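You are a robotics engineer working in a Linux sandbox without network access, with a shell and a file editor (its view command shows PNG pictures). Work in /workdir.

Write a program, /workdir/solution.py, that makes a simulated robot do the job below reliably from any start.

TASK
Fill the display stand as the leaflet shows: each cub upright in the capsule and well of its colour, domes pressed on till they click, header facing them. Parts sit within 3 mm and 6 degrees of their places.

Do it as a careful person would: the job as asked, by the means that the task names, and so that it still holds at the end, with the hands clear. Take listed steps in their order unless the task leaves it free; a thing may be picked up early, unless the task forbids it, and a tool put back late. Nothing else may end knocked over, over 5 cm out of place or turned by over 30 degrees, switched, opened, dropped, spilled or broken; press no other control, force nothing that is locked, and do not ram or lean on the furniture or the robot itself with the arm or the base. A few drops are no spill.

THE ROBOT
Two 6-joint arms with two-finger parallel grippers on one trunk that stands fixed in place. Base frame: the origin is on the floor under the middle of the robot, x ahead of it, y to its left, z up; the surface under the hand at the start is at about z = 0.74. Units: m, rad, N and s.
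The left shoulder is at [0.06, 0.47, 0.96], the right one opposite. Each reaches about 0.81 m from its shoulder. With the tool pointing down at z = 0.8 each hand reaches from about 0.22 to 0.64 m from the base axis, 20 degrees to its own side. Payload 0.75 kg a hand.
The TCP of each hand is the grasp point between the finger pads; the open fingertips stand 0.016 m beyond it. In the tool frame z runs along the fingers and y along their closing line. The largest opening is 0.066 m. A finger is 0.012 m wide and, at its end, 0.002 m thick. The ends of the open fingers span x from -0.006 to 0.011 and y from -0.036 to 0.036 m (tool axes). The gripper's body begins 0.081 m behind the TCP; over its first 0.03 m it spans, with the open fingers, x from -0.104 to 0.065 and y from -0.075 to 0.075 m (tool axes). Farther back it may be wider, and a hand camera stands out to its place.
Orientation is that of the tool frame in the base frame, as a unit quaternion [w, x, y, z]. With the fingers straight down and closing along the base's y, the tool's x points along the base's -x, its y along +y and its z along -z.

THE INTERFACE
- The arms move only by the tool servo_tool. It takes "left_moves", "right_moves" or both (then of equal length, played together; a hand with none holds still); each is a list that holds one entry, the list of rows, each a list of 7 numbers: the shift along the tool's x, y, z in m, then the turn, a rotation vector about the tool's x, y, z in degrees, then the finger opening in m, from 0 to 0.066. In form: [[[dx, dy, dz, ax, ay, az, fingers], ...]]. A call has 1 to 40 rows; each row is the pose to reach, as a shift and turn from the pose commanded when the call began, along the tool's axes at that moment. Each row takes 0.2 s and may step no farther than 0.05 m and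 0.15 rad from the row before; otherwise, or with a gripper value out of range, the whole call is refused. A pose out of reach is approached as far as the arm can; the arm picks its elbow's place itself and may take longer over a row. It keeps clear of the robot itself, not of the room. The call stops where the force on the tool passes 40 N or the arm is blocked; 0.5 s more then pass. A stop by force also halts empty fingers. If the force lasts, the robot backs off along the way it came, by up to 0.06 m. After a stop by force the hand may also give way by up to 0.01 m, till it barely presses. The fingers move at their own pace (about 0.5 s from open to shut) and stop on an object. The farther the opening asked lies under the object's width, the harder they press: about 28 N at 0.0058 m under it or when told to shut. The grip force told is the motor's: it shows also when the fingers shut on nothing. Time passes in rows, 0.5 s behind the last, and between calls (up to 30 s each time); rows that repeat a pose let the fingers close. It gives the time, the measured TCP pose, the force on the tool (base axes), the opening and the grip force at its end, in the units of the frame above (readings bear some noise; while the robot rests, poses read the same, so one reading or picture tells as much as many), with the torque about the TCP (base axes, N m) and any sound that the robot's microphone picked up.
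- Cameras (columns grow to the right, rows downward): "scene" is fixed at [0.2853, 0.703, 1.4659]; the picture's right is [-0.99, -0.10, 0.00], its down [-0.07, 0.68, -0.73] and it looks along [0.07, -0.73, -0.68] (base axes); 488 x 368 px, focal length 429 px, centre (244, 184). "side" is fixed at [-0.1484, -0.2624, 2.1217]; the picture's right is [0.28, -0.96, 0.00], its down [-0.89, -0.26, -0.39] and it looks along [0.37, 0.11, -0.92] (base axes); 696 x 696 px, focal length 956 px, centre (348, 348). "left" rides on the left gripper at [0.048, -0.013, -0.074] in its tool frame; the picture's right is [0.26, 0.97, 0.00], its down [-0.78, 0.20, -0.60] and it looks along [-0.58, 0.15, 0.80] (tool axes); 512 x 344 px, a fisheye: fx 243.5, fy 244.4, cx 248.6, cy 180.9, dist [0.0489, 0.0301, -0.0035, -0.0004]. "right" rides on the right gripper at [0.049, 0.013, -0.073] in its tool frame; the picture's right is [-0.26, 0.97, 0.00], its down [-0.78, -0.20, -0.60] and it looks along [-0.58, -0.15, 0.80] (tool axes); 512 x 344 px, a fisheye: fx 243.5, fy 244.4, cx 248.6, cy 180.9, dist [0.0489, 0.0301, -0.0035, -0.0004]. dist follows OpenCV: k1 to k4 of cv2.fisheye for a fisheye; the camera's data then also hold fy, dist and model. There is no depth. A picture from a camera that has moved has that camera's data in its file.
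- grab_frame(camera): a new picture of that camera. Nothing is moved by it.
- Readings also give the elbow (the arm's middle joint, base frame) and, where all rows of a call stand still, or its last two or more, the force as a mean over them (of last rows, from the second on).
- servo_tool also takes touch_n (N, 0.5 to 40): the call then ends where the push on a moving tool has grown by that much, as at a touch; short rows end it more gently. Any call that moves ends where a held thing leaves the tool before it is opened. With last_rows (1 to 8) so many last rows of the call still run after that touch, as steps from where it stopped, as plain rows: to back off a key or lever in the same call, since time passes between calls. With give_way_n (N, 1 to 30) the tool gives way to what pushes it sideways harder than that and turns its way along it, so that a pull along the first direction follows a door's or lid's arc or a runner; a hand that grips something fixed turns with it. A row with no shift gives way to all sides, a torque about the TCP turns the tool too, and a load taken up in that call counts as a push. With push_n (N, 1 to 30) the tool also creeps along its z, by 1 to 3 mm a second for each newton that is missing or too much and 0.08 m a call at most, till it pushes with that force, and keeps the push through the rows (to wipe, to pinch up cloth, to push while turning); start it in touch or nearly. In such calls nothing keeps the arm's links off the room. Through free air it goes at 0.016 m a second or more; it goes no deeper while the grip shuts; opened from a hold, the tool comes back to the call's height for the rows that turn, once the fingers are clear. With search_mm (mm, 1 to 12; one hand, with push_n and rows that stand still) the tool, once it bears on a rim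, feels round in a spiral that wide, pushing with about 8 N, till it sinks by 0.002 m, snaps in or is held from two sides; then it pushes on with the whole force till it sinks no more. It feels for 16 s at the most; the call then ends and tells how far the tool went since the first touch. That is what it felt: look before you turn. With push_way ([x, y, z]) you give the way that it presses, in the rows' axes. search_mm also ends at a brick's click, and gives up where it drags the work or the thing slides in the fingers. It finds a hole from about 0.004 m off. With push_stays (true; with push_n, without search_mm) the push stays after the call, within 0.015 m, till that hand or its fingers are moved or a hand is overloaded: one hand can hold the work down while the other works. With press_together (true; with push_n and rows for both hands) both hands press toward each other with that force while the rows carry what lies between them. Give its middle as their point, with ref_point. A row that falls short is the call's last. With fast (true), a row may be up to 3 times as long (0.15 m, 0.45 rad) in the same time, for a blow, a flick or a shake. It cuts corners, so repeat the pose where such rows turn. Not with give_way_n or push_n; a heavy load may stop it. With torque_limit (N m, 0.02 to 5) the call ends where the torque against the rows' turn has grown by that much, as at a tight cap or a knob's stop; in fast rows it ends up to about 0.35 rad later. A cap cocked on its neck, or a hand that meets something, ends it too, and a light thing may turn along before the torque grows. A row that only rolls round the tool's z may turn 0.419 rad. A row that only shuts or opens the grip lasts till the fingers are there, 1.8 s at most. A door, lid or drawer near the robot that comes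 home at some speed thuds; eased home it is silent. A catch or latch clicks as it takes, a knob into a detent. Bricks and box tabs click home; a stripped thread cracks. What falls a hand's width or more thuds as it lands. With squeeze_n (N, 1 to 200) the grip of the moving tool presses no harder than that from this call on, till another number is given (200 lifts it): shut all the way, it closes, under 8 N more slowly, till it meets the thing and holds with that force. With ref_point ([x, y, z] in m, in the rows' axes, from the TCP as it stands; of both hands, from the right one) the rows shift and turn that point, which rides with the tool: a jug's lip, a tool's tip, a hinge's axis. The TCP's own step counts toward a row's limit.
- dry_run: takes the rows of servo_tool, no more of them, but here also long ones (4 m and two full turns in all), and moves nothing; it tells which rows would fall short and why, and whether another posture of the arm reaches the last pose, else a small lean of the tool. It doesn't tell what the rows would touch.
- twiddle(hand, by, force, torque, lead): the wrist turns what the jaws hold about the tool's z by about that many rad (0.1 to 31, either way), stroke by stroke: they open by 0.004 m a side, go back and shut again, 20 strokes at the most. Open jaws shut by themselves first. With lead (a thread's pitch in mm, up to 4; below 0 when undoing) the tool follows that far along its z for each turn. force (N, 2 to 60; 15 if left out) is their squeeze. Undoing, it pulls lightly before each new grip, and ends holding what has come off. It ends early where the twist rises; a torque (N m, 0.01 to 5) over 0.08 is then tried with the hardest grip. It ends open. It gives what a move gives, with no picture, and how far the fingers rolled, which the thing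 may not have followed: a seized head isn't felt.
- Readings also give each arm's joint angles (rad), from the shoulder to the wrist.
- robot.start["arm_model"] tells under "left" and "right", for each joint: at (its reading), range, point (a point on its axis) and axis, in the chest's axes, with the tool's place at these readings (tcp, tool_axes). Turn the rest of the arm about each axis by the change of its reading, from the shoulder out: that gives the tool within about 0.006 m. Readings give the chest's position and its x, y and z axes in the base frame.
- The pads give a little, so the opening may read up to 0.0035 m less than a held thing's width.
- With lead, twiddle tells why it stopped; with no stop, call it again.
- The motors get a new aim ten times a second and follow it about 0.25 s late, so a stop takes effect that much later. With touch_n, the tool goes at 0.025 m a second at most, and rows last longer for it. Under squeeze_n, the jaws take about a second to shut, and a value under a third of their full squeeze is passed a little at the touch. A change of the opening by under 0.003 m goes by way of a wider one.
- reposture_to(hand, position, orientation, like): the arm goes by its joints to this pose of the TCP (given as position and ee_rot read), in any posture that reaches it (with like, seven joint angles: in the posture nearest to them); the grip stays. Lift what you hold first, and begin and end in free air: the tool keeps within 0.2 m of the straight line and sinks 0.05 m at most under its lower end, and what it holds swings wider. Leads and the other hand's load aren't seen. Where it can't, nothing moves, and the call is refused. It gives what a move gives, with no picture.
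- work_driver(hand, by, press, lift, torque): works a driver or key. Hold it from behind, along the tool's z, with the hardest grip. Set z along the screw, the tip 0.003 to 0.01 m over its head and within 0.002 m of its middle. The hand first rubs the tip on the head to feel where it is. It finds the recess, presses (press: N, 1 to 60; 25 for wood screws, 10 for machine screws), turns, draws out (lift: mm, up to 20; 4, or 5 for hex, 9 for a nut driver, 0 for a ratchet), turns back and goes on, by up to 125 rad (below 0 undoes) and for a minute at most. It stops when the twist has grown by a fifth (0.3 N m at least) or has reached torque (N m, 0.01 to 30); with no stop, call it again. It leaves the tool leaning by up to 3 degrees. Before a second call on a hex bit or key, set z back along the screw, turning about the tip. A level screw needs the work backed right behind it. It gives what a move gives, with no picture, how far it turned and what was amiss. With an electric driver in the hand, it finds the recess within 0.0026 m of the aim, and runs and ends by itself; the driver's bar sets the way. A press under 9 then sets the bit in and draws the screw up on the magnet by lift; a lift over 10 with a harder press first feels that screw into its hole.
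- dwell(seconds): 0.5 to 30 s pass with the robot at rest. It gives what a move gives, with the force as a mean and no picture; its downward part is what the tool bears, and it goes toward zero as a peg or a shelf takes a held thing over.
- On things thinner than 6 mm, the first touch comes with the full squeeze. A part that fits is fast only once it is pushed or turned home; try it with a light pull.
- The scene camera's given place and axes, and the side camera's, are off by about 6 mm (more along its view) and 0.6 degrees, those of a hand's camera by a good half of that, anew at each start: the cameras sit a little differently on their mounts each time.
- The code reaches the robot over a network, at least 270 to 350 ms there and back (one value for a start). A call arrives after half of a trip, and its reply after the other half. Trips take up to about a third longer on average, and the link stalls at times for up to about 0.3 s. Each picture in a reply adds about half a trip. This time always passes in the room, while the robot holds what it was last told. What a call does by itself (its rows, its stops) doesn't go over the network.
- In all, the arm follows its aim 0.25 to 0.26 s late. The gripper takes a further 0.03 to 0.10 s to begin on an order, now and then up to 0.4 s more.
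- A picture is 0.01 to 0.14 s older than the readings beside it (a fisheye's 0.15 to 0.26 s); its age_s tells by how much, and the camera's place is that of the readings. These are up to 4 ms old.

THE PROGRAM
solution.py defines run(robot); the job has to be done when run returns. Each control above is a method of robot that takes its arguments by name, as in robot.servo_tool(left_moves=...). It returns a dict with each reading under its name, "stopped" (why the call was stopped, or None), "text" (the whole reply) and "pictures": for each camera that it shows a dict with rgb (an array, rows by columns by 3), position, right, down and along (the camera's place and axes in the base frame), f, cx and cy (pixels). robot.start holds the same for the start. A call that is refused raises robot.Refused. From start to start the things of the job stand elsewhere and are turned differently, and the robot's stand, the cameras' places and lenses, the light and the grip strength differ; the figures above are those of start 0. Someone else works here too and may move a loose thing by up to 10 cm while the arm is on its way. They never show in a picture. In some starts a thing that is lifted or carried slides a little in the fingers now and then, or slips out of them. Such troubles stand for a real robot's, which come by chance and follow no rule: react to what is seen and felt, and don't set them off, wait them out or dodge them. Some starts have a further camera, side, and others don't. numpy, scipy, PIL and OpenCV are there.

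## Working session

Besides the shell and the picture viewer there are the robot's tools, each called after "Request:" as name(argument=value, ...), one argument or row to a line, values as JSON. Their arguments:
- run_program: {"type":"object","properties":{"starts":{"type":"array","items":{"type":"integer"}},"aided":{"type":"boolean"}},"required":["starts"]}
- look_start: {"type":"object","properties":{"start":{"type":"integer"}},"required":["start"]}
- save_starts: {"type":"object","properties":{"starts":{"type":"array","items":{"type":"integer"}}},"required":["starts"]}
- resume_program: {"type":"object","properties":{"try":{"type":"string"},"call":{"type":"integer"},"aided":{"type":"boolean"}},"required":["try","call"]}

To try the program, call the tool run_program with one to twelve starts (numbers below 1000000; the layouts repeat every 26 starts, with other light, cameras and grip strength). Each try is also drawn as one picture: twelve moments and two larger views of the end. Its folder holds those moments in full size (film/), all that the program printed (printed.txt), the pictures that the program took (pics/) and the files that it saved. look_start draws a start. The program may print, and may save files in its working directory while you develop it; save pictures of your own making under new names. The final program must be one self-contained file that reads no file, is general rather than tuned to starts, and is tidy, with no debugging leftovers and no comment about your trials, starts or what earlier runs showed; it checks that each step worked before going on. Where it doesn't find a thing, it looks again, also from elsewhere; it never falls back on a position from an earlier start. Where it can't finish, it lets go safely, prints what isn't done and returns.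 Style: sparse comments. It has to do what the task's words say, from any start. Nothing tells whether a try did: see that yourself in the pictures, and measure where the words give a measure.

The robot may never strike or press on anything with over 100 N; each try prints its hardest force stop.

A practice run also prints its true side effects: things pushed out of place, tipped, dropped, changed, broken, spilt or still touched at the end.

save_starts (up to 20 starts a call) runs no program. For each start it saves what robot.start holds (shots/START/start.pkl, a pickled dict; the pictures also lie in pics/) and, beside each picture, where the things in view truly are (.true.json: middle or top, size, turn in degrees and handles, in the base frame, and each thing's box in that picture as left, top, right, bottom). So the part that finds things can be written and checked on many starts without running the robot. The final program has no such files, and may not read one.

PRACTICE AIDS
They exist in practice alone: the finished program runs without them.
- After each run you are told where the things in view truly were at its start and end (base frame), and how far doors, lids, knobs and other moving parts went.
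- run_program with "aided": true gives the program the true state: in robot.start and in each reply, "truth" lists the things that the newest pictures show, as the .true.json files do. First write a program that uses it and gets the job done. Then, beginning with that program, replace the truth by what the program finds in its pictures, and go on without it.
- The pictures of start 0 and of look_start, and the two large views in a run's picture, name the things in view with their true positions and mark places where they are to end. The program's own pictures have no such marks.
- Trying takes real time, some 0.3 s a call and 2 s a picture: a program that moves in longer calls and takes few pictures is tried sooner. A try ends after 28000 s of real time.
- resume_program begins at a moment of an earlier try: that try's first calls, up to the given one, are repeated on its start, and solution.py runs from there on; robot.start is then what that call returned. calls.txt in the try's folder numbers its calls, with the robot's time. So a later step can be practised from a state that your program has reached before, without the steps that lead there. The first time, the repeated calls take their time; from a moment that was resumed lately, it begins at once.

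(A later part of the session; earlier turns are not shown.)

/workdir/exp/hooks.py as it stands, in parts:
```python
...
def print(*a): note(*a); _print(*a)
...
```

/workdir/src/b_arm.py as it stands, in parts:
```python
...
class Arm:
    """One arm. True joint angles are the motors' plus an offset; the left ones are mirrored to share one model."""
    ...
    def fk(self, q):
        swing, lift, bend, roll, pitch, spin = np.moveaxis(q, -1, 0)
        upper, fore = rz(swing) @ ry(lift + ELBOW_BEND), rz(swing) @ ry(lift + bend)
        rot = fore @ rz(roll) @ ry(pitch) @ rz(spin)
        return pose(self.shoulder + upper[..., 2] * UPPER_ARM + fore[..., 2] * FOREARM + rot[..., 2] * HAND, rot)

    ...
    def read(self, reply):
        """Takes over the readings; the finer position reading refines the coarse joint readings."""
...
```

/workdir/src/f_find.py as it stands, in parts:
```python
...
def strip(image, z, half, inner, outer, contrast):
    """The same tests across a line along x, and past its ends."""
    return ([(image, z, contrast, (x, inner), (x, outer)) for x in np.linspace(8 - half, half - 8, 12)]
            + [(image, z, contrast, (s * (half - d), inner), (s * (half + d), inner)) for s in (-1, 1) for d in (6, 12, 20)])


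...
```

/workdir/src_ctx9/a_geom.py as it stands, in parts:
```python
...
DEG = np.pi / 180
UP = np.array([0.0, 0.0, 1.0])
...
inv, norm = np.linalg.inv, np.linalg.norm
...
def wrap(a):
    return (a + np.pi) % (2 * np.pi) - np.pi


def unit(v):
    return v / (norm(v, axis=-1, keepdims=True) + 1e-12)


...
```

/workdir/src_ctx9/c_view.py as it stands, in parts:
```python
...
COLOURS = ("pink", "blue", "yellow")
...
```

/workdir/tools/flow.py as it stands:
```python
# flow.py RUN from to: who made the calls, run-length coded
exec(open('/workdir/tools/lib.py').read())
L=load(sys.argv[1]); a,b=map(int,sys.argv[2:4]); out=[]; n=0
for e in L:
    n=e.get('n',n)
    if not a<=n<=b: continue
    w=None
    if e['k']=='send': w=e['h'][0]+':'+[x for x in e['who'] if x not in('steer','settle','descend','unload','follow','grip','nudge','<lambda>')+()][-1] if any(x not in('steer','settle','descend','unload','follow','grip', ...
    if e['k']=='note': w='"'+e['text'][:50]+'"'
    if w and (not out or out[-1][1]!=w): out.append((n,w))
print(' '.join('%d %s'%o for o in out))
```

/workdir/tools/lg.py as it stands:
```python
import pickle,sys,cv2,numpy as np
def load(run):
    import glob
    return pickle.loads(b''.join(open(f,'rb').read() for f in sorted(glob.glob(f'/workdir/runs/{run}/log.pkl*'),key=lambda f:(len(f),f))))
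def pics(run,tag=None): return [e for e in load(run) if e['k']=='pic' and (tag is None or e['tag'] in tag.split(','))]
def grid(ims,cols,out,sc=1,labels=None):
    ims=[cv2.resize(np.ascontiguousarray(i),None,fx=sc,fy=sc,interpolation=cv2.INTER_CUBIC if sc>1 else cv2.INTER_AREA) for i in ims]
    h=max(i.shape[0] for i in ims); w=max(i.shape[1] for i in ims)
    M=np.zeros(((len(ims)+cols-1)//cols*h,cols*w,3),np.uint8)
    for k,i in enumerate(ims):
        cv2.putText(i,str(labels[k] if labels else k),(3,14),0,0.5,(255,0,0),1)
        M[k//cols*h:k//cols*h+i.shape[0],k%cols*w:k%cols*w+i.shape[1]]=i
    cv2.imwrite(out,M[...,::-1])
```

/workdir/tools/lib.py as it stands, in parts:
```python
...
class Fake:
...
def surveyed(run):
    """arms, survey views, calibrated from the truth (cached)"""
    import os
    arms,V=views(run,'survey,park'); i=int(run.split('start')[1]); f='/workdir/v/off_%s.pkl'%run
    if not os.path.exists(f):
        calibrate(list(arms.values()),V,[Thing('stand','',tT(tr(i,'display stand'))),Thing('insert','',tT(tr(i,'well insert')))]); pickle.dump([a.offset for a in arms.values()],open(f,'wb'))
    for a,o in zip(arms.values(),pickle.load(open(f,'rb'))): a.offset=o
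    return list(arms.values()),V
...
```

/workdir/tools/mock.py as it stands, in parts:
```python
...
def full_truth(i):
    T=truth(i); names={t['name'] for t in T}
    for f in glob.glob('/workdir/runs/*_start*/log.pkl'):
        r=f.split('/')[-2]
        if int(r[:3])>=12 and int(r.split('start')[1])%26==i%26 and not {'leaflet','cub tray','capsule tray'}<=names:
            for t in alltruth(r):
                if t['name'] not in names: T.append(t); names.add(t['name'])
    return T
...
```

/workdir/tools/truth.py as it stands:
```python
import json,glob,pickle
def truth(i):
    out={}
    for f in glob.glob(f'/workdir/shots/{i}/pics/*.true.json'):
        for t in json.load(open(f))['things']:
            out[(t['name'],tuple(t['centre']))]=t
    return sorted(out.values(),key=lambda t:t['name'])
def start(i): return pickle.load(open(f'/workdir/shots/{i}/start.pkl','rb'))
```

View /workdir/v/a.png

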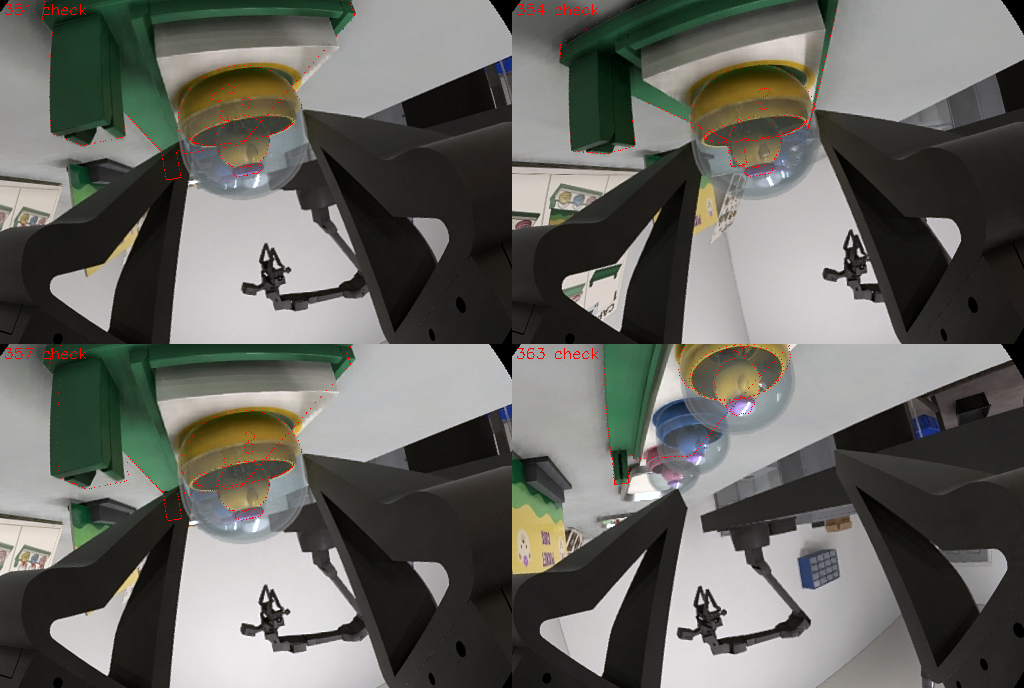

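```bash
cd /workdir && export OMP_NUM_THREADS=1; cat > tools/yawang.py <<'E'
exec(open('/workdir/tools/lib.py').read())
R=[]
for run in sorted(r.split('/')[-1] for p in sys.argv[1:] for r in glob.glob('/workdir/runs/'+p) if glob.glob(r+'/log.pkl')):
    L=load(run); last={}; A={h:Arm(Fake(L[0]['start']),h) for h in('left','right')}
    for e in L:
        if e['k']=='pic': last.update({t['name']:t for t in e['truth'] or []}); p=e
        if e['k']=='note' and ('dome [' in e['text'] or 'cub [' in e['text']):
            c=e['text'].split()[1]; x=e['text'].split('[')[1].strip(']').split()
            if len(x)<2: continue
            y=wrap((last[c+' cub']['yaw']-last['display stand']['yaw'])*DEG)/DEG
            d=(A[p['h']].fk(p['q']+p['off'])@A[p['h']].mount)[:3,3]-p['state'][5+COLOURS.index(c)][2][:3,3]-.02*UP
            R.append((np.arccos(unit(d)[2])/DEG,norm(d),float(x[-1])-y,'dome' in e['text'],float(x[0]),float(x[2])))
R=np.array(R)
for dm in(0,1):
  for a,b in((0,10),(10,20),(20,30),(30,40),(40,50),(50,90)):
    s=R[(R[:,0]>=a)&(R[:,0]<b)&(R[:,3]==dm)]
    if len(s): print('dome' if dm else 'cub',a,b,len(s),'rms %.1f max %.1f | side max %.1f tilt max %.1f dist %.2f'%(np.sqrt((s[:,2]**2).mean()),abs(s[:,2]).max(),s[:,4].max(),s[:,5].max(),s[:,1].max()))
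E
python tools/yawang.py '034*' '036*'; python tools/flow.py 036_start17 150 800 | sed 's/[0-9]* [lr]:\(rise\|take\|glide\|sink\|release\) //g' | cut -c1-3000
```

```text
cub 0 10 39 rms 0.7 max 1.6 | side max 1.6 tilt max 2.7 dist 0.15
cub 10 20 1 rms 1.5 max 1.5 | side max 1.3 tilt max 1.7 dist 0.15
cub 20 30 4 rms 0.6 max 1.1 | side max 1.2 tilt max 2.7 dist 0.14
dome 0 10 67 rms 0.7 max 1.7 | side max 2.8 tilt max 3.0 dist 0.15
dome 10 20 29 rms 0.8 max 1.7 | side max 1.3 tilt max 3.0 dist 0.15
dome 20 30 2 rms 1.3 max 1.6 | side max 0.6 tilt max 4.6 dist 0.10
dome 40 50 1 rms 2.5 max 2.5 | side max 1.3 tilt max 4.8 dist 0.13
dome 50 90 11 rms 86.3 max 168.3 | side max 3.5 tilt max 6.5 dist 0.12
152 r:travel 166 "placed yellow cup [0.3 0.  1.4 0. ]" 167 r:travel 168 l:travel 174 l:pick 178 l:pick 182 l:travel 186 r:travel 189 r:hand_over 193 l:hand_over 196 l:travel 197 r:travel 199 l:travel 205 l:pick 215 l:travel 217 l:set_down 226 l:travel 228 r:travel 229 l:travel 232 l:hand_over 236 l:hand_over 238 l:travel 238 "the left hand missed the card" 241 r:travel 242 l:travel 244 l:pick 252 l:travel 254 l:set_down 263 l:travel 264 r:travel 265 l:travel 275 "the left arm was stopped on its way" 278 l:travel 279 r:travel 280 l:travel 300 r:travel 317 l:travel 321 r:travel 322 l:travel 332 "the left arm was stopped on its way" 335 l:travel 336 r:travel 337 l:travel 356 r:travel 376 l:travel 380 r:travel 381 l:travel 391 "the left arm was stopped on its way" 394 l:travel 398 r:travel 399 l:travel 402 l:hand_over 406 r:hand_over 408 r:travel 413 l:travel 414 r:travel 416 r:pick 426 r:travel 442 r:put_in 451 r:put_in 465 "placed pink cub [0.1 0.7 2.7 1.6]" 468 r:travel 469 l:travel 488 r:travel 509 l:travel 510 r:travel 513 r:hand_over 517 l:hand_over 519 l:travel 520 r:travel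 521 l:travel 523 l:pick 530 l:travel 532 l:set_down 541 l:travel 543 l:pick 550 l:travel 563 l:put_in 575 "placed blue cub [1.3 2.4 1.7 4.5]" 580 l:travel 584 l:pick 594 l:travel 596 l:set_down 606 l:travel 608 l:pick 618 l:travel 638 "placed yellow cub [ 0.4  1.7  0.5 -0.7]" 641 l:travel 642 r:travel 643 l:travel 646 l:hand_over 650 r:hand_over 652 r:travel 653 l:travel 654 r:travel 656 r:pick 666 r:travel 677 r:put_in 678 "capsule pink dome [0.5 0.3 2.4 0.7]" 682 "placed pink dome [0.1 0.3 2.1 1.5]" 685 r:travel 687 r:pick 695 r:travel 708 r:put_in 709 "capsule blue dome [0.9 2.  2.  8.6]" 710 r:turn_capsule 712 "capsule blue dome [ 0.9  2.4  2.1 -0.9]" 716 "placed blue dome [ 0.1  2.1  0.4 -0.6]" 719 r:travel 721 r:pick 730 r:travel 744 r:put_in 745 "capsule yellow dome [ 0.5  2.6  1.6 -0.9]" 749 "placed yellow dome [ 0.5  3.   0.3 -0.7]" 752 r:travel 753 l:travel 754 r:travel 767 l:slide_home 769 "slid [0.2 0.  0.7 0. ]" 774 "placed card [ 0.7  0.   0.4 -0.3]" 775 r:travel 776 l:travel 776 "done"
```

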